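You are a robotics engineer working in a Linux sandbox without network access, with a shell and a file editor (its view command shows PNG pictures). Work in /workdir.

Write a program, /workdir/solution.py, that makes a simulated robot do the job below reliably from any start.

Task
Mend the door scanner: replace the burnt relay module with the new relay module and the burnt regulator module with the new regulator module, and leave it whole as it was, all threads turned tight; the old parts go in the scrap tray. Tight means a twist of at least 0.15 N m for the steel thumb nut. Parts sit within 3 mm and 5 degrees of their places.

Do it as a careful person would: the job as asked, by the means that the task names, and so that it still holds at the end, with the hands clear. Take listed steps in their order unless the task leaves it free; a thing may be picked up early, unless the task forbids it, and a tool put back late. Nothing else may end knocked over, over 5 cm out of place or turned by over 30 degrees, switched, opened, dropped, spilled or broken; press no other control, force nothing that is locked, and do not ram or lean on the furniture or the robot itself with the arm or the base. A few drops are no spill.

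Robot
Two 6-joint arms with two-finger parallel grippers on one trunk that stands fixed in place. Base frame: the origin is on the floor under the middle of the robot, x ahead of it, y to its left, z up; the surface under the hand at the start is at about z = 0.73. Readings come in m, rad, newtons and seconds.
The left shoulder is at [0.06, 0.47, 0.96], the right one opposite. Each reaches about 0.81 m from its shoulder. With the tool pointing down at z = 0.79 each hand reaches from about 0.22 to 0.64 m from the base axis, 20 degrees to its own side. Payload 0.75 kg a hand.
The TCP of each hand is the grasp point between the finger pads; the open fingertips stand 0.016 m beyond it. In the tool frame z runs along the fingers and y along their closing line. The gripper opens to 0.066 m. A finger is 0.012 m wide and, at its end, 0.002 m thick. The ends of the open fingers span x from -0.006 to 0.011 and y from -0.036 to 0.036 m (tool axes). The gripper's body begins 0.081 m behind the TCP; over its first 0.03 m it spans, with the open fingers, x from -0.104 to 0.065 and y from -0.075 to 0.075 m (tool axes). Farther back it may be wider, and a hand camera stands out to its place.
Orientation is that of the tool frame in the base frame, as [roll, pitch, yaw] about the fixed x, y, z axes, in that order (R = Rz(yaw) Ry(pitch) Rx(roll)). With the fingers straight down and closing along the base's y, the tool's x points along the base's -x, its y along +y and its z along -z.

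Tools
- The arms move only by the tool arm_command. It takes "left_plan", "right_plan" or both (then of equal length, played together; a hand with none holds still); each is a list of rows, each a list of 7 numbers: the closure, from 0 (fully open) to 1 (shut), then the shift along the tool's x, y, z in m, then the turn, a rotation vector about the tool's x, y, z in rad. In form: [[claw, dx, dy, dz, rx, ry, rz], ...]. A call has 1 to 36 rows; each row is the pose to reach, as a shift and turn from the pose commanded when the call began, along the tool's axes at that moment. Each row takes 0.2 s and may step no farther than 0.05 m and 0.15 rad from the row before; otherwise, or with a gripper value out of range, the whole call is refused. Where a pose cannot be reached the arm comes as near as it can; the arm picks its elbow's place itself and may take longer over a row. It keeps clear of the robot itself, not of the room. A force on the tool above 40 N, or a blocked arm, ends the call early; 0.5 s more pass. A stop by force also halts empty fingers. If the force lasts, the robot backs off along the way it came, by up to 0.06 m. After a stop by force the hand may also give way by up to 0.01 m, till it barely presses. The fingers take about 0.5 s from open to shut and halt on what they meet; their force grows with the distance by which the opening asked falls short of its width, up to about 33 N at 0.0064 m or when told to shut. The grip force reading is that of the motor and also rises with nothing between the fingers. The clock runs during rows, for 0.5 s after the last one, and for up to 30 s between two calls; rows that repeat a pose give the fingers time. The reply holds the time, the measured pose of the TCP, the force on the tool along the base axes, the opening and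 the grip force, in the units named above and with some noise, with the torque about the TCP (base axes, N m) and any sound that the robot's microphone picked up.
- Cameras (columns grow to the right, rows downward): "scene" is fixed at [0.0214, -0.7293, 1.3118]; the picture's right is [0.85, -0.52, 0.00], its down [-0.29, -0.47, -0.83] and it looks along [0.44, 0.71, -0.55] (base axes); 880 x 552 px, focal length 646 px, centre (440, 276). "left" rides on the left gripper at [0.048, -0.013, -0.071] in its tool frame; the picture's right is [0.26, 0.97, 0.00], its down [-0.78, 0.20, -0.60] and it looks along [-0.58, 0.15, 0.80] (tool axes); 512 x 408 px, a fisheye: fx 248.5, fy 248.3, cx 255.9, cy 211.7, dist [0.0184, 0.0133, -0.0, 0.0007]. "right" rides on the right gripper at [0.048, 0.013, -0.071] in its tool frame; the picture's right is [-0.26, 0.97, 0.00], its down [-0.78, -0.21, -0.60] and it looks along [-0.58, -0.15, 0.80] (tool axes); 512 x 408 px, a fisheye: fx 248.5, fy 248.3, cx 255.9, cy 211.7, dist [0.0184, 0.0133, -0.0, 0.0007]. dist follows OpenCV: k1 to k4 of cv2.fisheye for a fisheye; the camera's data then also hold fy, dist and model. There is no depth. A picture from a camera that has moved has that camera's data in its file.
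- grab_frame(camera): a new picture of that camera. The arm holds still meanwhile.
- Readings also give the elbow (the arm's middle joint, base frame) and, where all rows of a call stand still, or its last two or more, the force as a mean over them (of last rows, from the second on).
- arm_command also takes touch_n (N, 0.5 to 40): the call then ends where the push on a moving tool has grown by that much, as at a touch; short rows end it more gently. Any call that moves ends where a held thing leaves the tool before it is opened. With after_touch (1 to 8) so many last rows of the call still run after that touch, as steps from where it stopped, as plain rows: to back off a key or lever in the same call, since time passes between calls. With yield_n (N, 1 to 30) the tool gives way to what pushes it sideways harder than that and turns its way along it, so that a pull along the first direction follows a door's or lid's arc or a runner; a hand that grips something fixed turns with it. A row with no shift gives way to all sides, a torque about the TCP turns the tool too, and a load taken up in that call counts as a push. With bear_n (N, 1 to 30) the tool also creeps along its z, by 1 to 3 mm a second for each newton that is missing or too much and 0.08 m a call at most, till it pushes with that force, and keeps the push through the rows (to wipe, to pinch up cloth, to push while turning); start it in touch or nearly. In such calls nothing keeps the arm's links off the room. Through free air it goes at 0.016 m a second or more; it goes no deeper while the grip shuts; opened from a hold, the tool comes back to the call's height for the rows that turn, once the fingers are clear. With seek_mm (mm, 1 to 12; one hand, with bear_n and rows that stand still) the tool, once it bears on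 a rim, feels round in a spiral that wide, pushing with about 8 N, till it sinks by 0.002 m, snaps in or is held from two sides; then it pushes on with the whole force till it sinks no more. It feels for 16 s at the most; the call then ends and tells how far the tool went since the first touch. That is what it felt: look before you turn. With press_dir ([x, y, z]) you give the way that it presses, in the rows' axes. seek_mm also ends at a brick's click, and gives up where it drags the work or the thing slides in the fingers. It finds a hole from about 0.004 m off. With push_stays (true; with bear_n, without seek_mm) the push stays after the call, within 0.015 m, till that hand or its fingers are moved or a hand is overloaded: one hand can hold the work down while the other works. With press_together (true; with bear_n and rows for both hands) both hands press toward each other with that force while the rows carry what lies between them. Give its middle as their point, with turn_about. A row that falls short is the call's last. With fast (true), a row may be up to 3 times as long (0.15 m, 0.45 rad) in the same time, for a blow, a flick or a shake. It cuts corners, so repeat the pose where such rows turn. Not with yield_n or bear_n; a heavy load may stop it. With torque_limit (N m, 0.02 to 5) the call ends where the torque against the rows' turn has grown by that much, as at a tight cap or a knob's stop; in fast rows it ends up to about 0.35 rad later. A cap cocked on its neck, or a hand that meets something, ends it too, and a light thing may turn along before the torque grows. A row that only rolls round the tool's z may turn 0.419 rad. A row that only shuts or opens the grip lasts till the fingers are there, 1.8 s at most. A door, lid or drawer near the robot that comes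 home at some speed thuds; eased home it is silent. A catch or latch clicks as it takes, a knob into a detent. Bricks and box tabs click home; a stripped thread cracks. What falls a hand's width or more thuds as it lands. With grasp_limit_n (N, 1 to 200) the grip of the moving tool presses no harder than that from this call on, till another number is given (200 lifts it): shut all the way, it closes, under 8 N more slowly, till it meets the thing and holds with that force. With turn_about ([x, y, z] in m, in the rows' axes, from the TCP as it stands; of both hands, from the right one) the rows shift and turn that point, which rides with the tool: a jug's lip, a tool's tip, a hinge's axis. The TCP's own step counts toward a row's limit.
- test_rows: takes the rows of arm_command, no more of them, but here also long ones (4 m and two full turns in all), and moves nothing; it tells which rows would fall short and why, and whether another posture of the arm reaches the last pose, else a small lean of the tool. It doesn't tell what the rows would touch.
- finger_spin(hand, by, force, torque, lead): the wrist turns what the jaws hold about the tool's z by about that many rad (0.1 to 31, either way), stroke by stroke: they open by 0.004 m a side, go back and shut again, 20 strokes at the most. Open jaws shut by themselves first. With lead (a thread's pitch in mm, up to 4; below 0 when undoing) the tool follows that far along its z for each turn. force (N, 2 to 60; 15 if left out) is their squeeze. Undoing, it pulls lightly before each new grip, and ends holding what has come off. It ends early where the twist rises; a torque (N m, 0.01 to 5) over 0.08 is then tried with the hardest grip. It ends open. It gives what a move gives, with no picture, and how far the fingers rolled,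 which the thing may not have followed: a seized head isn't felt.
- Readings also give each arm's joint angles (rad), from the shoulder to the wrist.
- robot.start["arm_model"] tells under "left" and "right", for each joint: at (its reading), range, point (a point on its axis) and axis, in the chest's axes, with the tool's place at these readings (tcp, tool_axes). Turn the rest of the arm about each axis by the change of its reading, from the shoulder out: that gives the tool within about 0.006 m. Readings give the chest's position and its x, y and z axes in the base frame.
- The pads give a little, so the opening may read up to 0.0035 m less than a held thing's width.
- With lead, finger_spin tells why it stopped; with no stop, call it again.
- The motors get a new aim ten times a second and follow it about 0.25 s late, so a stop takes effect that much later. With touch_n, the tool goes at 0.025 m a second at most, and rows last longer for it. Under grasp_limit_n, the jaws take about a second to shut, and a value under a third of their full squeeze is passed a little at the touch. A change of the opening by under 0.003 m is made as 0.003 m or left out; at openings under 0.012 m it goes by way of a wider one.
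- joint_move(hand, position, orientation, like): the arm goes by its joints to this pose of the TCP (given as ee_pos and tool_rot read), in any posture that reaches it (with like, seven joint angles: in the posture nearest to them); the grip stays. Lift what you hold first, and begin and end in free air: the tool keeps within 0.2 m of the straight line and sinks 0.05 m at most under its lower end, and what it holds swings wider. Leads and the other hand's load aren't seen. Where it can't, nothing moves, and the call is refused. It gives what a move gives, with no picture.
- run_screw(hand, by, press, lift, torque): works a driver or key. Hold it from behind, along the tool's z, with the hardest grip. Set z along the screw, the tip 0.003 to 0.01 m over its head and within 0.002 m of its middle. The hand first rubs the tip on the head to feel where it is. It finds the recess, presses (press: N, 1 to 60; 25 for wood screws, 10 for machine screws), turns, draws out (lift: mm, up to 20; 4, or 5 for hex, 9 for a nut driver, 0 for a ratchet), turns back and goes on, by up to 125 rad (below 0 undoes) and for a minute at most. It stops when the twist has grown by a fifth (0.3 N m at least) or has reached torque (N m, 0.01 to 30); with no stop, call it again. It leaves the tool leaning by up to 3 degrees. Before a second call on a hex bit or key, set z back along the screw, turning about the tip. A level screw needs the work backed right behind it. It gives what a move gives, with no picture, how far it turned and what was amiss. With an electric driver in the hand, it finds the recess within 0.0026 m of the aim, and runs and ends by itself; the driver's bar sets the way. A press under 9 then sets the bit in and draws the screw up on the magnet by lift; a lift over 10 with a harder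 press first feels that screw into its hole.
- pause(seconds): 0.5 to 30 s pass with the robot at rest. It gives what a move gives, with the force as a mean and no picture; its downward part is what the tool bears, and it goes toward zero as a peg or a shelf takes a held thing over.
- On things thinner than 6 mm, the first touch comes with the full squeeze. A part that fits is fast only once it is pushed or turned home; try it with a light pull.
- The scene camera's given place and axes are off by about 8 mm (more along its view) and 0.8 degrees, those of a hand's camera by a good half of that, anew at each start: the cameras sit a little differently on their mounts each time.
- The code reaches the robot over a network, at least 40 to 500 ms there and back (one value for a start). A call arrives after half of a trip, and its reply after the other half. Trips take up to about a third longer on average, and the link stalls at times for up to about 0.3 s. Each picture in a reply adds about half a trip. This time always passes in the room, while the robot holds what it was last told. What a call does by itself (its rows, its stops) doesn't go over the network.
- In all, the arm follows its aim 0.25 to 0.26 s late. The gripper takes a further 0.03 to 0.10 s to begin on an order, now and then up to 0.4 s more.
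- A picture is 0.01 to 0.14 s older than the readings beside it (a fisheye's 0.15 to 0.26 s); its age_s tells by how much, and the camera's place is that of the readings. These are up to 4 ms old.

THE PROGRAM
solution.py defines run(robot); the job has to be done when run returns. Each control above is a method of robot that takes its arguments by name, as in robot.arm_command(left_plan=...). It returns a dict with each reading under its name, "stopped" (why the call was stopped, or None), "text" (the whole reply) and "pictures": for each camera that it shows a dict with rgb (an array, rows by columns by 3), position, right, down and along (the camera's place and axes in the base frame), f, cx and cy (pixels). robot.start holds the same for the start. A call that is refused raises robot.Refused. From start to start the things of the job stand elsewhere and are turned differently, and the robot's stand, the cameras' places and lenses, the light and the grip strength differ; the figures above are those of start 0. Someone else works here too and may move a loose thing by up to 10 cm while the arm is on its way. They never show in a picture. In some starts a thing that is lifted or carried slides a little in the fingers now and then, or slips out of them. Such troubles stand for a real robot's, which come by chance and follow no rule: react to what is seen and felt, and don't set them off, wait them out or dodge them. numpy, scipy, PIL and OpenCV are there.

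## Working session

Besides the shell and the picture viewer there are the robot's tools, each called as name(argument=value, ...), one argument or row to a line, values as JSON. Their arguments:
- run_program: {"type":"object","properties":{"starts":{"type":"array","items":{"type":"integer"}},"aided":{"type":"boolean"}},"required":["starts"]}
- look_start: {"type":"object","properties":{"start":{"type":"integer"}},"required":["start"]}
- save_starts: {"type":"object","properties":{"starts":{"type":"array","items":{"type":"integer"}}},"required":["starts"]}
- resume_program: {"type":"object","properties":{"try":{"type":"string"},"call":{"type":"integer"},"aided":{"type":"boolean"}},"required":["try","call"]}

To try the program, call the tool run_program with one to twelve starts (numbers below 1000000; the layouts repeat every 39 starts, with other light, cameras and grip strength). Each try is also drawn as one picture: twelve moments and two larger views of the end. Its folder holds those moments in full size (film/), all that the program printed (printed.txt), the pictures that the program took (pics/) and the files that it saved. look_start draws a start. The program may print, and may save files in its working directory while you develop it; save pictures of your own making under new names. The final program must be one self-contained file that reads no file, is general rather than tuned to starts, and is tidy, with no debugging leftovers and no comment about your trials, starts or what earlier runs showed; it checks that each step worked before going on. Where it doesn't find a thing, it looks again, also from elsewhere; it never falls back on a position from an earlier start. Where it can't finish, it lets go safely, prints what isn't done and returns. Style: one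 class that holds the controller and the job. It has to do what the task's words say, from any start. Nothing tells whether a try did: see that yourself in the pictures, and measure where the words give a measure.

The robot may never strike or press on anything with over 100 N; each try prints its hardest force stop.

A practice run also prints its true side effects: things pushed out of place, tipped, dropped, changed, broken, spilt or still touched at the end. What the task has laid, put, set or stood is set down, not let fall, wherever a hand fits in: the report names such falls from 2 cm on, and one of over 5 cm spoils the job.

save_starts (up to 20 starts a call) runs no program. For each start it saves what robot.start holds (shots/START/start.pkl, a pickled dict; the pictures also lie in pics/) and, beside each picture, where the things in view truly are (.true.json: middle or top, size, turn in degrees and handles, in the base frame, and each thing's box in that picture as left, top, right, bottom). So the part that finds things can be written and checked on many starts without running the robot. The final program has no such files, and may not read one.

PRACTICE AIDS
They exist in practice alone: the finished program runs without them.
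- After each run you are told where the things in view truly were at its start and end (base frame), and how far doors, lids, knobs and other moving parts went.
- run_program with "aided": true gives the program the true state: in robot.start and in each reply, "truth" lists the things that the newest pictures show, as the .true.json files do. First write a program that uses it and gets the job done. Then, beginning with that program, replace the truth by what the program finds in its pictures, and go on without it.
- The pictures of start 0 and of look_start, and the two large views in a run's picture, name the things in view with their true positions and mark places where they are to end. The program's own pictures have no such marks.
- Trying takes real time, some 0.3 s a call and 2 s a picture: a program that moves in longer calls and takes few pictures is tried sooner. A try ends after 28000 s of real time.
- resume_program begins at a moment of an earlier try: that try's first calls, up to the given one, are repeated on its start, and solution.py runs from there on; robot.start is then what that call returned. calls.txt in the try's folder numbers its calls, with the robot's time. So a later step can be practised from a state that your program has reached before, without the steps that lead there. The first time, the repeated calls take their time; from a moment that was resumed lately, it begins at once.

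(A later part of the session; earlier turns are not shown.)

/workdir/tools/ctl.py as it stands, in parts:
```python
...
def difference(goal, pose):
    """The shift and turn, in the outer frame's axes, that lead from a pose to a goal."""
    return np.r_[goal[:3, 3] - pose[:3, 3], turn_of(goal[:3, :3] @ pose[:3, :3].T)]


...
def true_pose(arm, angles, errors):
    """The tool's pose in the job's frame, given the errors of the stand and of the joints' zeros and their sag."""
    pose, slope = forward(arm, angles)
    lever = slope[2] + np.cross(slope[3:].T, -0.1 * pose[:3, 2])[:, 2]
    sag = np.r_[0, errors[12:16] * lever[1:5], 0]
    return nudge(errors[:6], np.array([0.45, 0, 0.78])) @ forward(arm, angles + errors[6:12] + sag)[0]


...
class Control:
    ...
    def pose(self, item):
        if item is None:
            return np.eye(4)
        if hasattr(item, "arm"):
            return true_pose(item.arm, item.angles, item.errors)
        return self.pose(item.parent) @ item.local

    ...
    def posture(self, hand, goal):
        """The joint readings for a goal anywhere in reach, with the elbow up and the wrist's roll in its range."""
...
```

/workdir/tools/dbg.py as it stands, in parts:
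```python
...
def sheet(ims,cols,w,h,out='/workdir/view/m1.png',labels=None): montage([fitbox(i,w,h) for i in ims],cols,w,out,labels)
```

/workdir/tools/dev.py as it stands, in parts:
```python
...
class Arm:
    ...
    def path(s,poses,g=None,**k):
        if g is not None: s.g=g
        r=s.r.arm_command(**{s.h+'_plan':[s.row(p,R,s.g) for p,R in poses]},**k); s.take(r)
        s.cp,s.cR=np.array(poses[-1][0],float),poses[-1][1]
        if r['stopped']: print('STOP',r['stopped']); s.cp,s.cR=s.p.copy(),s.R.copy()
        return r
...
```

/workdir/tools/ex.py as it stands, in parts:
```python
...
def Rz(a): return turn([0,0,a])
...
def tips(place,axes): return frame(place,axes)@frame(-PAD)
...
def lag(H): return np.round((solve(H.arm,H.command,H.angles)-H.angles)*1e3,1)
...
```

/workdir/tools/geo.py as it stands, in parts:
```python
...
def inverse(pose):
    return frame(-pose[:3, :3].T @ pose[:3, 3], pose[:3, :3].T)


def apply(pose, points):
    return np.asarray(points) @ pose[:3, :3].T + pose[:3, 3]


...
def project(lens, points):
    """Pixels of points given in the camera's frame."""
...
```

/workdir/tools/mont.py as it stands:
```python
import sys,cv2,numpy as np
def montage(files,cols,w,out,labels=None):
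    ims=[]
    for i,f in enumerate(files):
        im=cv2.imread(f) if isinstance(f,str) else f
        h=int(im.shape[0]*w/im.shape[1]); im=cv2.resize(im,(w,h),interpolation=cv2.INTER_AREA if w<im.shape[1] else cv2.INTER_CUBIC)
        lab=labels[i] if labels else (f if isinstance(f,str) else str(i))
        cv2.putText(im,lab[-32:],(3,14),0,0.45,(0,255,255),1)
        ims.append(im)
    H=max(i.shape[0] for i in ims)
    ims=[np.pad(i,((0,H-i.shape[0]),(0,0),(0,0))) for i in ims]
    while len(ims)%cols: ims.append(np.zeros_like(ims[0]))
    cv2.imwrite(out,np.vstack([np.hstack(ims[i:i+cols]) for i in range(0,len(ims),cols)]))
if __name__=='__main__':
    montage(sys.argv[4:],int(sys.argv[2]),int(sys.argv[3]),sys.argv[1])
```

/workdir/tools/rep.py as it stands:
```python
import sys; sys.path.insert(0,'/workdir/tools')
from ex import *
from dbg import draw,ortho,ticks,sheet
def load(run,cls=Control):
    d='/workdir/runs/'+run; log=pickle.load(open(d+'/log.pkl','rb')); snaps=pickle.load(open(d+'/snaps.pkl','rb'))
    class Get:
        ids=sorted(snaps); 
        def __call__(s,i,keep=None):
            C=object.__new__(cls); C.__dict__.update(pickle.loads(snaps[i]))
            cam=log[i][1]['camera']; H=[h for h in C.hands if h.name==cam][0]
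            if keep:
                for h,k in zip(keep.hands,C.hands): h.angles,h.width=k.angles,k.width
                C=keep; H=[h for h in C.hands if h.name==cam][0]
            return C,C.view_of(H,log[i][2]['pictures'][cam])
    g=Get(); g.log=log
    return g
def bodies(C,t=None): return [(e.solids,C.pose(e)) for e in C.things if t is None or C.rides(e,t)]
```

resume_program(
  try="019_start2",
  call=901,
  aided=true,
)

```text
start 2: the program ran to its end; ended at 1430 s after 217 calls; force stops 0; side effects: none; picture: runs/020_start2/film.png
truly, at the start (base frame, m): scanner cover middle [0.418, -0.115, 0.774], turned -90.0 degrees; new relay module middle [0.392, 0.037, 0.753], turned 49.0 degrees; new regulator module middle [0.341, 0.181, 0.753], turned 126.0 degrees; steel thumb nut middle [0.418, -0.049, 0.808], turned -90.0 degrees; steel thumb nut middle [0.418, -0.181, 0.808], turned -90.0 degrees; door scrap top [0.329, -0.415, 0.745], turned -90.0 degrees; scanner back plate middle [0.418, -0.115, 0.776], turned -90.0 degrees; scrap tray middle [0.329, -0.415, 0.755], turned -90.0 degrees; grey project board middle [0.406, -0.115, 0.735], turned -90.0 degrees; leaflet middle [0.682, -0.102, 0.863], turned -91.0 degrees
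truly, at the end (base frame, m): scanner cover middle [0.393, -0.122, 0.774], turned -98.0 degrees; steel thumb nut middle [0.403, -0.058, 0.808], turned -158.0 degrees; steel thumb nut middle [0.383, -0.188, 0.808], turned 178.0 degrees; burnt relay module middle [0.326, -0.385, 0.757], turned -91.0 degrees; burnt regulator module middle [0.322, -0.436, 0.757], turned -90.0 degrees; door scrap top [0.329, -0.415, 0.745], turned -90.0 degrees; scanner back plate middle [0.393, -0.123, 0.776], turned -98.0 degrees; grey project board middle [0.406, -0.115, 0.735], turned -90.0 degrees; leaflet middle [0.682, -0.102, 0.863], turned -91.0 degrees; scrap tray middle [0.329, -0.415, 0.755], turned -90.0 degrees; blue plug middle [0.424, 0.642, 0.736], turned 90.0 degrees
.6 0.12 0.0216 [] 
23 -0.414 15.9 0.12 0.0216 [] [-153.0, 179.0] [([0.393, -0.122, 0.776], -97.0, 0)]
0 -0.414 -9.3 -0.07 0.0216 [] 
1 -0.418 -29.8 -0.22 0.0216 [] 
2 -0.437 -35.2 -0.34 0.0216 [] [-152.0, 179.0] [([0.393, -0.122, 0.776], -97.0, 0)]
3 -0.458 -39.2 -0.29 0.0216 [] 
4 -0.486 -35.4 -0.25 0.0216 [] 
5 -0.515 -31.4 -0.26 0.0216 [] [-151.0, 179.0] [([0.393, -0.122, 0.776], -97.0, 0)]
6 -0.538 -33.8 -0.26 0.0216 [] 
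7 -0.567 -28.7 -0.22 0.022 [] 
8 -0.588 -32.6 -0.26 0.022 [] [-149.0, 179.0] [([0.393, -0.122, 0.776], -97.0, 0)]
9 -0.614 -31.6 -0.26 0.022 [] 
10 -0.636 -34.0 -0.25 0.022 [] 
11 -0.664 -31.1 -0.19 0.022 [] [-147.0, 179.0] [([0.393, -0.122, 0.776], -97.0, 0)]
12 -0.691 -28.7 -0.21 0.022 [] 
13 -0.721 -24.2 -0.16 0.022 [] 
14 -0.747 -22.3 -0.18 0.022 [] [-146.0, 179.0] [([0.393, -0.122, 0.776], -97.0, 0)]
15 -0.771 -24.0 -0.14 0.0216 [] 
16 -0.797 -21.9 -0.13 0.0216 [] 
17 -0.823 -21.2 -0.12 0.0216 [] [-145.0, 179.0] [([0.393, -0.122, 0.776], -97.0, 0)]
18 -0.851 -18.6 -0.09 0.0216 [] 
19 -0.886 -8.2 0.01 0.0216 [] 
20 -0.908 -11.0 -0.08 0.0212 [] [-145.0, 179.0] [([0.392, -0.122, 0.776], -97.0, 0)]
21 -0.935 -8.6 -0.04 0.0212 [] 
22 -0.961 -8.4 -0.07 0.0212 [] 
23 -0.977 -16.9 -0.07 0.0212 [] [-145.0, 179.0] [([0.392, -0.122, 0.776], -97.0, 0)]
0 -0.98 10.9 0.09 0.0212 [] 
1 -0.973 29.2 0.26 0.0212 [] 
2 -0.954 34.6 0.31 0.0212 [] [-146.0, 179.0] [([0.392, -0.122, 0.776], -97.0, 0)]
3 -0.927 32.7 0.32 0.0212 [] 
4 -0.909 39.4 0.34 0.0212 [] 
5 -0.887 43.1 0.38 0.0212 [] [-149.0, 179.0] [([0.392, -0.122, 0.777], -97.0, 0)]
6 -0.857 37.8 0.31 0.0212 [] 
7 -0.838 43.5 0.35 0.0212 [] 
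8 -0.813 43.5 0.35 0.0212 [] [-153.0, 178.0] [([0.394, -0.123, 0.777], -98.0, 0)]
9 -0.791 45.7 0.38 0.0212 [] 
10 -0.767 47.5 0.39 0.0212 [] 
11 -0.742 47.1 0.36 0.0212 [] [-155.0, 177.0] [([0.394, -0.123, 0.777], -99.0, 1)]
12 -0.714 43.9 0.36 0.0212 [] 
13 -0.685 39.1 0.33 0.0216 [] 
14 -0.653 32.0 0.32 0.0216 [] [-157.0, 177.0] [([0.394, -0.123, 0.777], -99.0, 1)]
15 -0.628 31.8 0.28 0.0216 [] 
16 -0.606 34.2 0.31 0.0216 [] 
17 -0.583 36.3 0.32 0.0216 [] [-157.0, 177.0] [([0.394, -0.123, 0.777], -99.0, 1)]
18 -0.557 35.3 0.3 0.022 [] 
19 -0.529 31.5 0.3 0.022 [] 
20 -0.502 29.4 0.26 0.022 [] [-158.0, 177.0] [([0.393, -0.123, 0.777], -99.0, 0)]
21 -0.471 23.4 0.21 0.022 [] 
22 -0.449 26.3 0.21 0.022 [] 
23 -0.426 27.0 0.2 0.022 [] [-158.0, 178.0] [([0.393, -0.123, 0.776], -98.0, 0)]
place 0.8821415075369676 plate [ 394.  -125.2  741. ] yaw -7.9
calls 217
```

```bash
cd /workdir; cat runs/020_start2/printed.txt | cut -c1-200
```

```text
place 0.745240163931895 plate [ 394.8 -121.6  741. ] yaw -5.4
   settle 2 [ 0.4  0.5 -0.1  1.5  1.3 -2.2]
place 0.7284024184496659 plate [ 394.8 -121.5  741. ] yaw -5.4
   settle 0 [-0.   0.6  0.6  1.6  0.5  1.9]
0 -0.974 16.5 0.01 0.0212 [] 
1 -0.937 4.4 -0.05 0.0212 [] 
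2 -0.918 9.7 0.02 0.0212 [] [-139.0, -164.0] [([0.394, -0.12, 0.776], -96.0, 0)]
3 -0.902 18.6 0.01 0.0212 [] 
4 -0.877 18.1 0.09 0.0209 [] 
5 -0.857 23.3 0.11 0.0209 [] [-139.0, -165.0] [([0.394, -0.12, 0.776], -96.0, 0)]
6 -0.834 24.5 0.15 0.0209 [] 
7 -0.81 25.3 0.17 0.0209 [] 
8 -0.787 27.5 0.17 0.0209 [] [-139.0, -167.0] [([0.394, -0.12, 0.776], -96.0, 0)]
9 -0.769 33.9 0.3 0.0209 [] 
10 -0.741 30.4 0.21 0.0209 [] 
11 -0.725 39.3 0.33 0.0209 [] [-139.0, -170.0] [([0.394, -0.12, 0.776], -96.0, 0)]
12 -0.688 27.3 0.25 0.0212 [] 
13 -0.675 38.7 0.33 0.0212 [] 
14 -0.656 44.4 0.34 0.0212 [] [-139.0, -173.0] [([0.394, -0.12, 0.776], -96.0, 0)]
15 -0.636 49.0 0.33 0.0212 [] 
16 -0.601 38.5 0.29 0.0212 [] 
17 -0.586 47.9 0.43 0.0212 [] [-139.0, -176.0] [([0.394, -0.12, 0.776], -96.0, 0)]
18 -0.563 49.7 0.39 0.0212 [] 
19 -0.544 54.5 0.45 0.0212 [] 
20 -0.511 46.8 0.38 0.0212 [] [-139.0, -178.0] [([0.394, -0.12, 0.776], -96.0, 0)]
21 -0.486 45.9 0.4 0.0212 [] 
22 -0.449 33.4 0.29 0.0216 [] 
23 -0.433 41.7 0.38 0.0216 [] [-139.0, -180.0] [([0.394, -0.12, 0.776], -96.0, 0)]
0 -0.428 12.8 0.15 0.0216 [] 
1 -0.43 -10.2 -0.03 0.0216 [] 
2 -0.453 -11.2 -0.09 0.0212 [] [-139.0, -180.0] [([0.394, -0.12, 0.776], -96.0, 0)]
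3 -0.478 -10.9 -0.05 0.0212 [] 
4 -0.511 -2.7 0.02 0.0212 [] 
5 -0.529 -9.6 -0.03 0.0212 [] [-139.0, -180.0] [([0.394, -0.12, 0.776], -96.0, 0)]
6 -0.555 -7.9 -0.07 0.0212 [] 
7 -0.571 -16.3 -0.11 0.0209 [] 
8 -0.592 -19.9 -0.17 0.0209 [] [-139.0, -179.0] [([0.394, -0.12, 0.776], -96.0, 0)]
9 -0.611 -25.1 -0.21 0.0209 [] 
10 -0.634 -26.7 -0.25 0.0209 [] 
11 -0.654 -32.0 -0.25 0.0212 [] [-139.0, -178.0] [([0.394, -0.12, 0.776], -96.0, 0)]
12 -0.674 -36.6 -0.28 0.0212 [] 
13 -0.7 -35.3 -0.3 0.0212 [] 
14 -0.731 -29.0 -0.3 0.0212 [] [-139.0, -175.0] [([0.394, -0.12, 0.776], -96.0, 0)]
15 -0.755 -29.8 -0.25 0.0212 [] 
16 -0.783 -26.1 -0.23 0.0212 [] 
17 -0.806 -27.9 -0.26 0.0212 [] [-139.0, -171.0] [([0.394, -0.12, 0.776], -96.0, 0)]
18 -0.836 -22.3 -0.18 0.0212 [] 
19 -0.867 -16.3 -0.17 0.0212 [] 
20 -0.89 -18.3 -0.16 0.0212 [] [-139.0, -166.0] [([0.394, -0.12, 0.776], -96.0, 0)]
21 -0.916 -17.4 -0.13 0.0212 [] 
22 -0.946 -11.9 -0.14 0.0212 [] 
23 -0.968 -15.2 -0.16 0.0212 [] [-139.0, -161.0] [([0.394, -0.12, 0.776], -96.0, 0)]
0 -0.97 11.6 0.02 0.0212 [] 
1 -0.948 14.6 0.07 0.0212 [] 
2 -0.926 17.6 0.13 0.0209 [] [-139.0, -161.0] [([0.394, -0.12, 0.776], -96.0, 0)]
3 -0.903 19.0 0.14 0.0209 [] 
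4 -0.877 17.9 0.11 0.0209 [] 
5 -0.853 19.0 0.13 0.0209 [] [-139.0, -164.0] [([0.394, -0.12, 0.776], -96.0, 0)]
6 -0.84 31.0 0.25 0.0209 [] 
7 -0.81 25.6 0.17 0.0209 [] 
8 -0.787 27.6 0.2 0.0209 [] [-140.0, -167.0] [([0.393, -0.12, 0.776], -96.0, 0)]
9 -0.766 31.0 0.24 0.0209 [] 
10 -0.74 29.7 0.22 0.0209 [] 
11 -0.723 37.5 0.32 0.0209 [] [-140.0, -170.0] [([0.393, -0.12, 0.776], -96.0, 0)]
12 -0.692 30.8 0.21 0.0212 [] 
13 -0.679 42.2 0.35 0.0212 [] 
14 -0.65 38.6 0.32 0.0212 [] [-140.0, -173.0] [([0.393, -0.12, 0.776], -96.0, 0)]
15 -0.633 45.5 0.39 0.0212 [] 
16 -0.604 41.5 0.27 0.0212 [] 
17 -0.589 50.6 0.39 0.0212 [] [-140.0, -176.0] [([0.393, -0.12, 0.776], -96.0, 0)]
18 -0.555 41.2 0.31 0.0212 [] 
19 -0.534 44.4 0.45 0.0212 [] 
20 -0.513 47.9 0.46 0.0212 [] [-140.0, -179.0] [([0.393, -0.12, 0.776], -96.0, 0)]
21 -0.486 46.2 0.41 0.0212 [] 
22 -0.462 46.6 0.37 0.0212 [] 
23 -0.435 43.6 0.37 0.0216 [] [-140.0, 180.0] [([0.393, -0.12, 0.776], -96.0, 0)]
place 0.7414918531283399 plate [ 394.6 -121.5  741. ] yaw -5.7
place 0.8111052583630529 plate [ 394.3 -122.3  741. ] yaw -5.8
   settle 0 [-0.4  0.7  0.1 -0.6  0.9 -1. ]
place 0.8050650855585797 plate [ 394.2 -122.3  741. ] yaw -5.8
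   settle 3 [ 0.1  0.1  0.7  0.3 -0.8  2.9]
0 -0.989 19.6 0.1 0.0212 [] 
1 -0.968 23.9 0.19 0.0212 [] 
2 -0.949 30.1 0.25 0.0212 [] [-142.0, 180.0] [([0.393, -0.12, 0.777], -96.0, 0)]
3 -0.922 27.8 0.25 0.0212 [] 
4 -0.902 32.9 0.29 0.0212 [] 
5 -0.877 33.2 0.3 0.0212 [] [-146.0, 178.0] [([0.394, -0.122, 0.777], -98.0, 1)]
6 -0.857 37.8 0.31 0.0212 [] 
7 -0.836 41.0 0.39 0.0212 [] 
8 -0.803 33.2 0.33 0.0216 [] [-150.0, 178.0] [([0.394, -0.122, 0.777], -98.0, 1)]
9 -0.784 38.9 0.32 0.0216 [] 
10 -0.752 32.2 0.35 0.0216 [] 
11 -0.728 32.9 0.3 0.0216 [] [-151.0, 178.0] [([0.394, -0.122, 0.778], -98.0, 1)]
12 -0.706 35.6 0.31 0.0216 [] 
13 -0.68 34.1 0.28 0.0216 [] 
14 -0.652 30.8 0.24 0.022 [] [-152.0, 178.0] [([0.394, -0.122, 0.777], -98.0, 1)]
15 -0.624 27.8 0.28 0.022 [] 
16 -0.596 24.7 0.25 0.022 [] 
17 -0.576 29.1 0.22 0.022 [] [-153.0, 178.0] [([0.393, -0.122, 0.777], -98.0, 0)]
18 -0.54 18.3 0.25 0.022 [] 
19 -0.517 19.6 0.22 0.022 [] 
20 -0.491 18.4 0.18 0.022 [] [-153.0, 179.0] [([0.393, -0.122, 0.777], -97.0, 0)]
21 -0.457 9.1 0.09 0.0216 [] 
22 -0.439 15.6 0.12 0.0216 [] 
23 -0.414 15.9 0.12 0.0216 [] [-153.0, 179.0] [([0.393, -0.122, 0.776], -97.0, 0)]
0 -0.414 -9.3 -0.07 0.0216 [] 
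1 -0.418 -29.8 -0.22 0.0216 [] 
2 -0.437 -35.2 -0.34 0.0216 [] [-152.0, 179.0] [([0.393, -0.122, 0.776], -97.0, 0)]
3 -0.458 -39.2 -0.29 0.0216 [] 
4 -0.486 -35.4 -0.25 0.0216 [] 
5 -0.515 -31.4 -0.26 0.0216 [] [-151.0, 179.0] [([0.393, -0.122, 0.776], -97.0, 0)]
6 -0.538 -33.8 -0.26 0.0216 [] 
7 -0.567 -28.7 -0.22 0.022 [] 
8 -0.588 -32.6 -0.26 0.022 [] [-149.0, 179.0] [([0.393, -0.122, 0.776], -97.0, 0)]
9 -0.614 -31.6 -0.26 0.022 [] 
10 -0.636 -34.0 -0.25 0.022 [] 
11 -0.664 -31.1 -0.19 0.022 [] [-147.0, 179.0] [([0.393, -0.122, 0.776], -97.0, 0)]
12 -0.691 -28.7 -0.21 0.022 [] 
13 -0.721 -24.2 -0.16 0.022 [] 
14 -0.747 -22.3 -0.18 0.022 [] [-146.0, 179.0] [([0.393, -0.122, 0.776], -97.0, 0)]
15 -0.771 -24.0 -0.14 0.0216 [] 
16 -0.797 -21.9 -0.13 0.0216 [] 
17 -0.823 -21.2 -0.12 0.0216 [] [-145.0, 179.0] [([0.393, -0.122, 0.776], -97.0, 0)]
18 -0.851 -18.6 -0.09 0.0216 [] 
19 -0.886 -8.2 0.01 0.0216 [] 
20 -0.908 -11.0 -0.08 0.0212 [] [-145.0, 179.0] [([0.392, -0.122, 0.776], -97.0, 0)]
21 -0.935 -8.6 -0.04 0.0212 [] 
22 -0.961 -8.4 -0.07 0.0212 [] 
23 -0.977 -16.9 -0.07 0.0212 [] [-145.0, 179.0] [([0.392, -0.122, 0.776], -97.0, 0)]
0 -0.98 10.9 0.09 0.0212 [] 
1 -0.973 29.2 0.26 0.0212 [] 
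2 -0.954 34.6 0.31 0.0212 [] [-146.0, 179.0] [([0.392, -0.122, 0.776], -97.0, 0)]
3 -0.927 32.7 0.32 0.0212 [] 
4 -0.909 39.4 0.34 0.0212 [] 
5 -0.887 43.1 0.38 0.0212 [] [-149.0, 179.0] [([0.392, -0.122, 0.777], -97.0, 0)]
6 -0.857 37.8 0.31 0.0212 [] 
7 -0.838 43.5 0.35 0.0212 [] 
8 -0.813 43.5 0.35 0.0212 [] [-153.0, 178.0] [([0.394, -0.123, 0.777], -98.0, 0)]
9 -0.791 45.7 0.38 0.0212 [] 
10 -0.767 47.5 0.39 0.0212 [] 
11 -0.742 47.1 0.36 0.0212 [] [-155.0, 177.0] [([0.394, -0.123, 0.777], -99.0, 1)]
12 -0.714 43.9 0.36 0.0212 [] 
13 -0.685 39.1 0.33 0.0216 [] 
14 -0.653 32.0 0.32 0.0216 [] [-157.0, 177.0] [([0.394, -0.123, 0.777], -99.0, 1)]
15 -0.628 31.8 0.28 0.0216 [] 
16 -0.606 34.2 0.31 0.0216 [] 
17 -0.583 36.3 0.32 0.0216 [] [-157.0, 177.0] [([0.394, -0.123, 0.777], -99.0, 1)]
18 -0.557 35.3 0.3 0.022 [] 
19 -0.529 31.5 0.3 0.022 [] 
20 -0.502 29.4 0.26 0.022 [] [-158.0, 177.0] [([0.393, -0.123, 0.777], -99.0, 0)]
21 -0.471 23.4 0.21 0.022 [] 
22 -0.449 26.3 0.21 0.022 [] 
23 -0.426 27.0 0.2 0.022 [] [-158.0, 178.0] [([0.393, -0.123, 0.776], -98.0, 0)]
place 0.8821415075369676 plate [ 394.  -125.2  741. ] yaw -7.9
calls 217
```

```bash
cd /workdir
cat > /tmp/a.py <<'EOF'
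import sys; sys.path.insert(0,'/workdir/tools')
from rep import *
ims=[]
g=load('019_start2')
for i in g.ids[:8]:
    C,v=g(i); t=C.things[2]; p=project(v.lens,apply(inverse(v.pose),apply(C.pose(t),[[0,0,.01]])))[0].astype(int)
    a=np.maximum(p-60,0); ims.append(cv2.resize(v.rgb[a[1]:a[1]+120,a[0]:a[0]+120,::-1].astype(np.uint8),None,fx=3.3,fy=3.3,interpolation=cv2.INTER_CUBIC))
g=load('017_start2')
for i,k in zip([g.ids[j] for j in (0,1,2,3,5,6,7,8)],(8,8,8,8,9,9,9,9)):
    C,v=g(i); t=C.things[k]; p=project(v.lens,apply(inverse(v.pose),apply(C.pose(t),[[0,0,.012]])))[0].astype(int)
    a=np.maximum(p-75,0); ims.append(cv2.resize(v.rgb[a[1]:a[1]+150,a[0]:a[0]+150,::-1].astype(np.uint8),None,fx=2.6,fy=2.6,interpolation=cv2.INTER_CUBIC))
sheet(ims,4,400,400)
EOF
python3 /tmp/a.py; cat runs/010_start2/solution.py | head -30
```

```text
import sys; sys.path.insert(0,'/workdir/tools')
from ex import *
FLAT=np.array([1,1,0,0,0,12.])
def tips(place,axes): return frame(place,axes)@frame(-PAD)
def spin(C,H,centre,to,rise=0,**k):
    start=C.pose(H); by=H.angles[5]-to; n=int(abs(by)/0.36)+1
    return C.trace(H,[nudge(np.r_[0,0,rise*s,0,0,by*s],centre)@start for s in np.arange(1,n+1)/n],**k)
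def job(C,robot):
    L,H=C.hands
    P=C.new_thing('plate',PLATE,frame([0.42,-0.117,0.741])); C.loosen(P,0.005*FLAT)
    K=C.new_thing('cover',COVER,frame([0,0,.006]),P)
    N=[C.new_thing('nut',NUT,frame([0,y*.066,.060]),P) for y in (-1,1)]
    for h in C.hands: print('fingers',C.see_fingers(C.view_of(h,robot.start['pictures'][h.name])),h.errors[16:],h.skew)
    C.go(L,frame([0.33,0.25,1.0],DOWN))
    for yaw,dz in ((-1,.18),(0,.14),(1.2,.14)):
        C.go(H,frame(apply(C.pose(P),[0,0,dz]),Rz(yaw)@DOWN)); v=C.look(H); print('place',C.see(v,P),show(C,P))
    for nut in N[:1]:
        at=lambda z: apply(C.pose(nut),[0,0,z])
        H.closure=0.45
        C.go(H,tips(at(.035),Rz(0.7)@DOWN)); spin(C,H,at(0),2.8); R=C.pose(H)[:3,:3]; R=Rz(np.arctan2(-R[1,0],-R[0,0]))@DOWN
        print('place',C.see(C.look(H),P),show(C,P))
        C.settle(H,tips(at(.02),R))
        for k in range(14):
            print('stroke',k)
            C.settle(H,tips(at(.004),R))
            brief(C.grip(H,0,grasp_limit_n=200 if k==0 else 14),'right')
            r=spin(C,H,at(0),-2.8,0.0009,free=False); brief(r,'right'); nut.local[2,3]+=0.0009
            if r['stopped']: break
            if k>=4:
                p=C.pose(H); brief(C.go(H,moved(p,[0,0,.004]),free=False),'right'); v=C.look(H); tr(last(C),'nut','plate')
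```

View /workdir/view/m1.png

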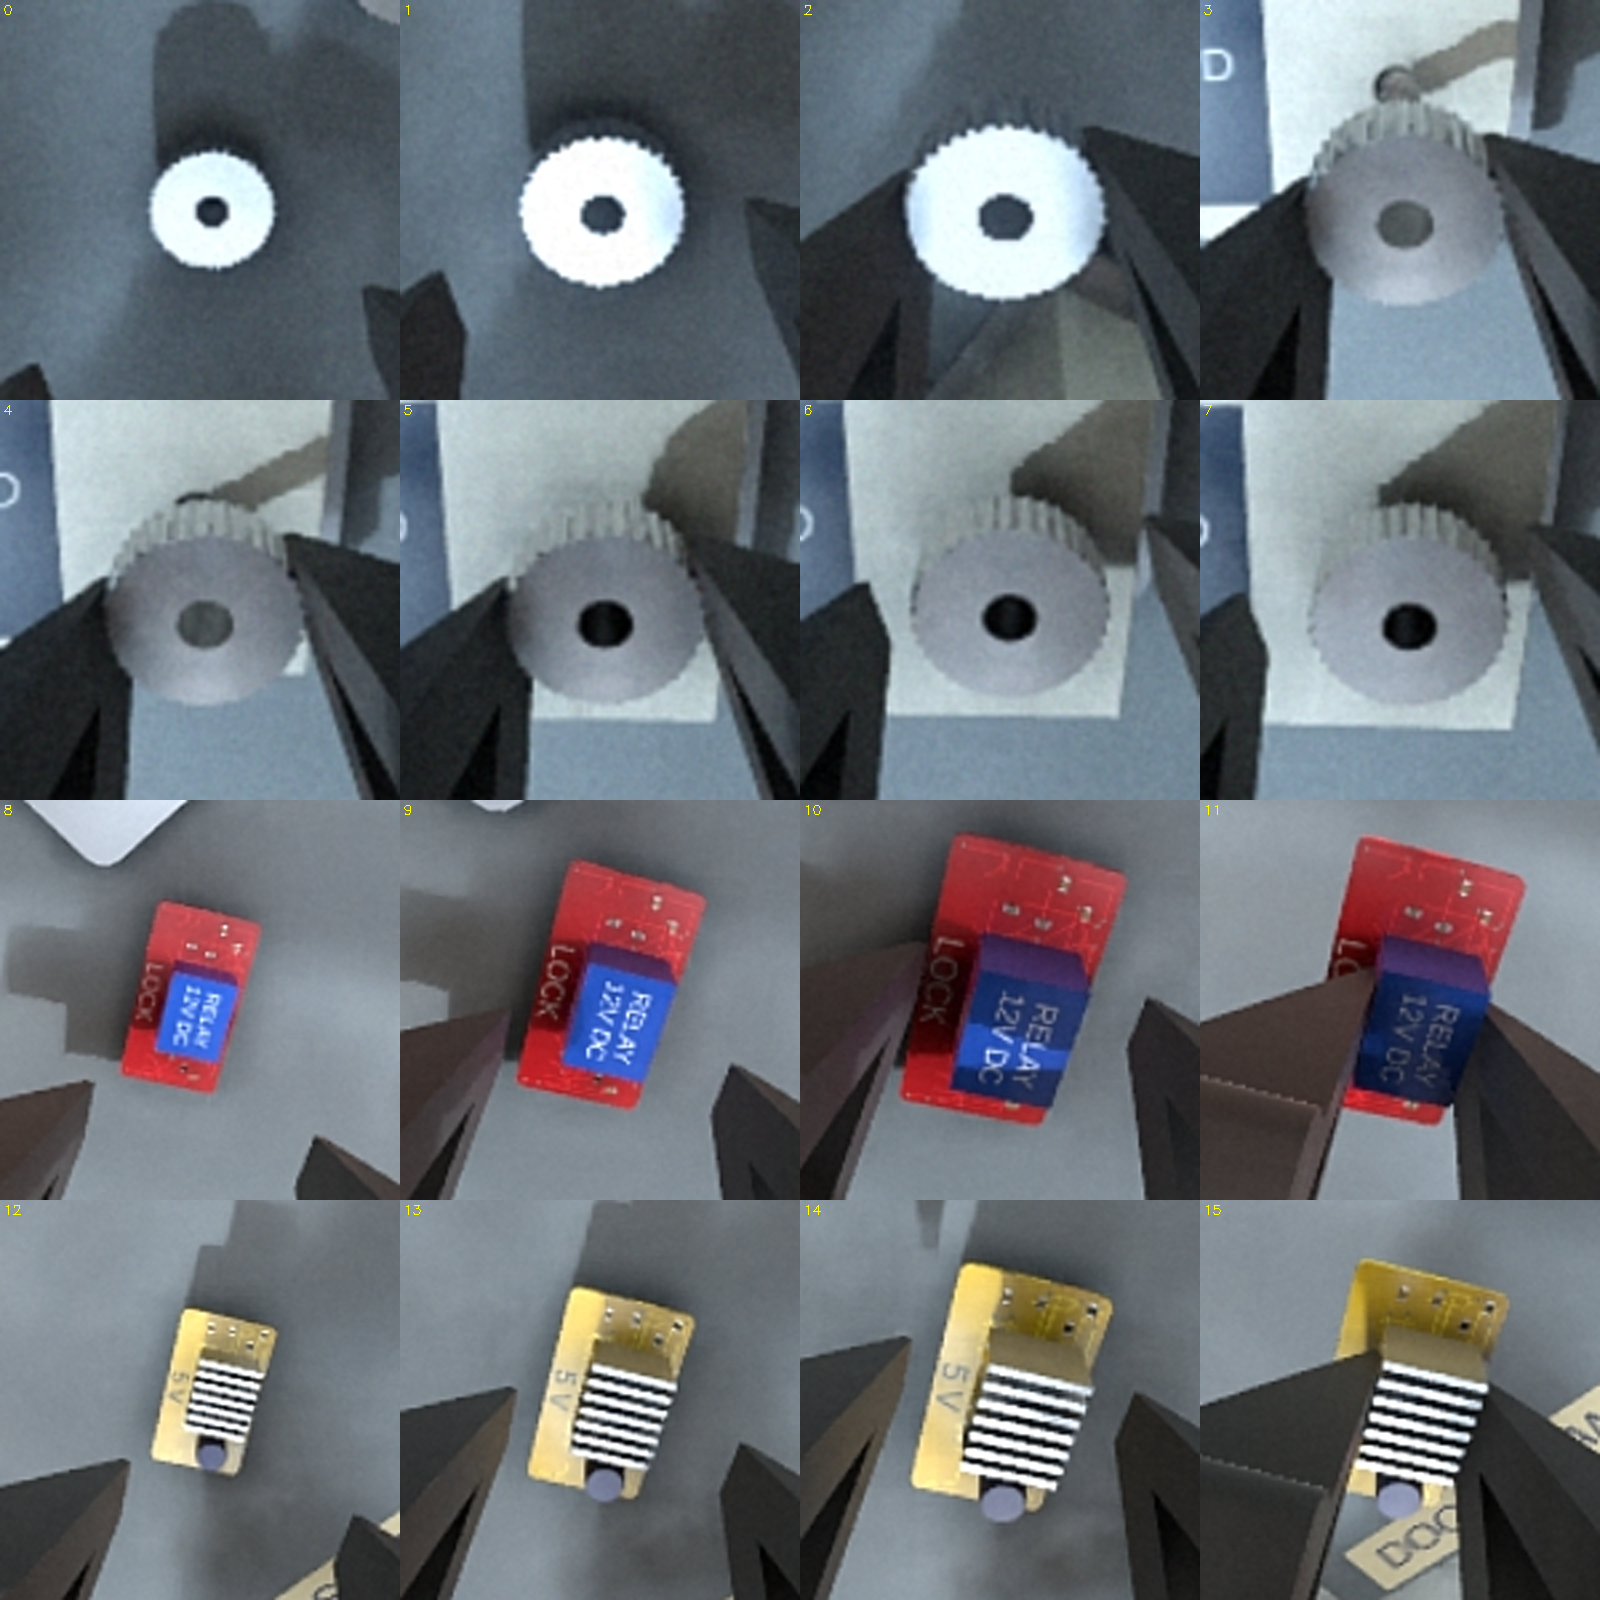

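```bash
cd /workdir; df -h . | tail -1; du -sh runs; cat > /tmp/a.py <<'EOF'
import sys; sys.path.insert(0,'/workdir/tools')
from rep import *
g=load('017_start2')
for n,k,r in g.log:
    if 'heard' in r.get('text',''): print(r.keys()); print(r['text']); break
C,v=g(g.ids[0]); H=C.hands[1]
print(H.arm.points, H.arm.limits)
for d in (.55,.56,.57,.58,.585,.59):
  for z in (.75,.86,.92):
    goal=tips([.06+d*.56,-.47+d*.8285,z],Rz(np.pi/2)@DOWN); q=C.posture(H,goal); print(d,z,q.round(2),np.round(difference(goal,true_pose(H.arm,q,H.errors))*1e3,1), np.linalg.norm(apply(goal,[0,0,-.2])-H.arm.points[1]).round(3))
print(H.errors.round(3)); print(H.lag.T*1e3); print(C.hands[0].lag.T*1e3)
EOF
python3 /tmp/a.py; python3 tools/mont.py view/m1.png 4 400 shots/{0,3,5,8,11,14,18,23,27,30,33,36}/pics/000_right.png
```

```text
/dev/vda        252G  2.1G   80G   3% /
492M	runs
dict_keys(['stopped', 'text', 'time_s', 'left_ee_pos', 'left_tool_rot', 'left_wrist_force', 'left_wrist_torque', 'left_width', 'left_grip_force', 'left_joint angles', 'left_elbow', 'right_ee_pos', 'right_tool_rot', 'right_wrist_force', 'right_wrist_torque', 'right_width', 'right_grip_force', 'right_joint angles', 'right_elbow', "right joints allow a turn about the tool's z of", 'chest position', 'chest axes', 'heard', 'truth', 'pictures'])
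time_s: 791.5
left_ee_pos: [0.357, 0.2456, 0.9241]
left_tool_rot: [3.11, 0.007, 1.583]
left_wrist_force: [0.2, -0.2, -0.1]
left_wrist_torque: [0.0, -0.02, 0.03]
left_width: 0.0356
left_grip_force: 0.1
left_joint angles: [0.656, 0.119, 0.0, 1.89, -0.017, 1.105, -0.897]
left_elbow: [0.1351, 0.4119, 1.2511]
right_ee_pos: [0.4039, -0.0978, 0.7792]
right_tool_rot: [3.108, -0.004, 1.665]
right_wrist_force: [2.8, 3.2, 17.5]
right_wrist_torque: [-0.18, 0.24, 0.02]
right_width: 0.0144
right_grip_force: 32.7
right_joint angles: [0.833, 0.749, 0.0, 1.386, -0.023, 0.981, 2.321]
right_elbow: [0.2269, -0.2871, 1.1389]
right joints allow a turn about the tool's z of: [0.698, -5.236]
chest position: [-0.0002, 0.0001, 0.96]
chest axes: [[1.0, 0.0, 0.0002], [0.0, 1.0, -0.0001], [-0.0002, 0.0001, 1.0]]
heard: snap
[[ 0.06   -0.47    0.912 ]
 [ 0.06   -0.47    0.96  ]
 [ 0.1897 -0.4266  1.2336]
 [ 0.3779 -0.3637  1.2087]
 [ 0.472  -0.3323  1.1962]
 [ 0.4707 -0.3328  1.0915]] [[-3.0543  3.0543]
 [-1.8151  1.2217]
 [ 0.0349  3.1067]
 [-3.0543  3.0543]
 [-1.8326  2.1991]
 [-3.0543  3.0543]]
0.55 0.75 [ 0.99  0.96  1.02 -0.02  1.15 -0.62] [ 0.  -0.  -0.  -0.1 -0.  -0.1] 0.553
0.55 0.86 [ 0.99  0.81  0.92 -0.02  1.4  -0.62] [ 0.   0.   0.   0.  -0.  -0.1] 0.565
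0.55 0.92 [ 0.99  0.79  0.76 -0.02  1.59 -0.62] [-0.   0.   0.   0.1 -0.  -0.2] 0.58
0.56 0.75 [ 0.99  1.    0.93 -0.02  1.2  -0.62] [ 0.   0.  -0.  -0.1 -0.  -0.1] 0.563
0.56 0.86 [ 0.99  0.87  0.82 -0.02  1.45 -0.62] [ 0.   0.   0.   0.  -0.  -0.1] 0.575
0.56 0.92 [ 0.99  0.86  0.62 -0.02  1.65 -0.62] [-0.   0.   0.   0.1  0.  -0.2] 0.59
0.57 0.75 [ 0.99  1.05  0.83 -0.02  1.25 -0.62] [ 0.   0.  -0.  -0.1 -0.  -0.2] 0.573
0.57 0.86 [ 0.99  0.93  0.7  -0.02  1.51 -0.62] [ 0.   0.   0.   0.  -0.  -0.2] 0.584
0.57 0.92 [ 0.99  0.97  0.42 -0.02  1.74 -0.62] [ 0.   0.1  0.   0.2  0.1 -0.5] 0.599
0.58 0.75 [ 0.99  1.11  0.72 -0.02  1.31 -0.62] [ 0.   0.   0.  -0.1 -0.  -0.2] 0.583
0.58 0.86 [ 0.99  1.01  0.54 -0.02  1.58 -0.62] [ 0.   0.1  0.   0.1 -0.  -0.3] 0.594
0.58 0.92 [ 0.99  1.11  0.22 -0.02  1.95 -0.62] [ 16.   24.8  21.1 124.3 -80.7  -2.1] 0.609
0.585 0.75 [ 0.99  1.14  0.64 -0.02  1.34 -0.62] [ 0.   0.   0.  -0.  -0.  -0.2] 0.588
0.585 0.86 [ 0.99  1.07  0.42 -0.02  1.64 -0.62] [ 0.   0.1  0.   0.1  0.  -0.5] 0.599
0.585 0.92 [ 0.99  1.25  0.22 -0.01  8.36 -0.64] [  40.8   56.8   88.6  336.7 -239.2  -25.4] 0.614
0.59 0.75 [ 0.99  1.18  0.56 -0.02  1.39 -0.62] [ 0.   0.   0.  -0.  -0.  -0.3] 0.593
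0.59 0.86 [ 0.99  1.27  0.22 -0.02  1.84 -0.62] [  18.2   28.    56.4  170.1 -110.6   -2.7] 0.604
0.59 0.92 [ 0.99  1.98  0.22 -0.08 15.63 -0.68] [  148.    227.9   220.   1775.5 -1164.4    -8.3] 0.618
[-0.    -0.004  0.001 -0.     0.001  0.009 -0.006  0.009 -0.012  0.018  0.015  0.039  0.002  0.006 -0.007 -0.     0.004 -0.001 -0.006 -0.001 -0.001 -0.003]
[[ 0.3371 -5.1115  1.7421  7.5173  2.8476 -3.7576]
 [ 1.9579 11.8924  6.8123  1.8896  3.4074  2.9738]]
[[ -0.1536 -17.7052  25.6812  -1.9351 -10.6811   2.8164]
 [  2.4874  12.9603   6.7205   1.628    4.471    3.7641]]
```

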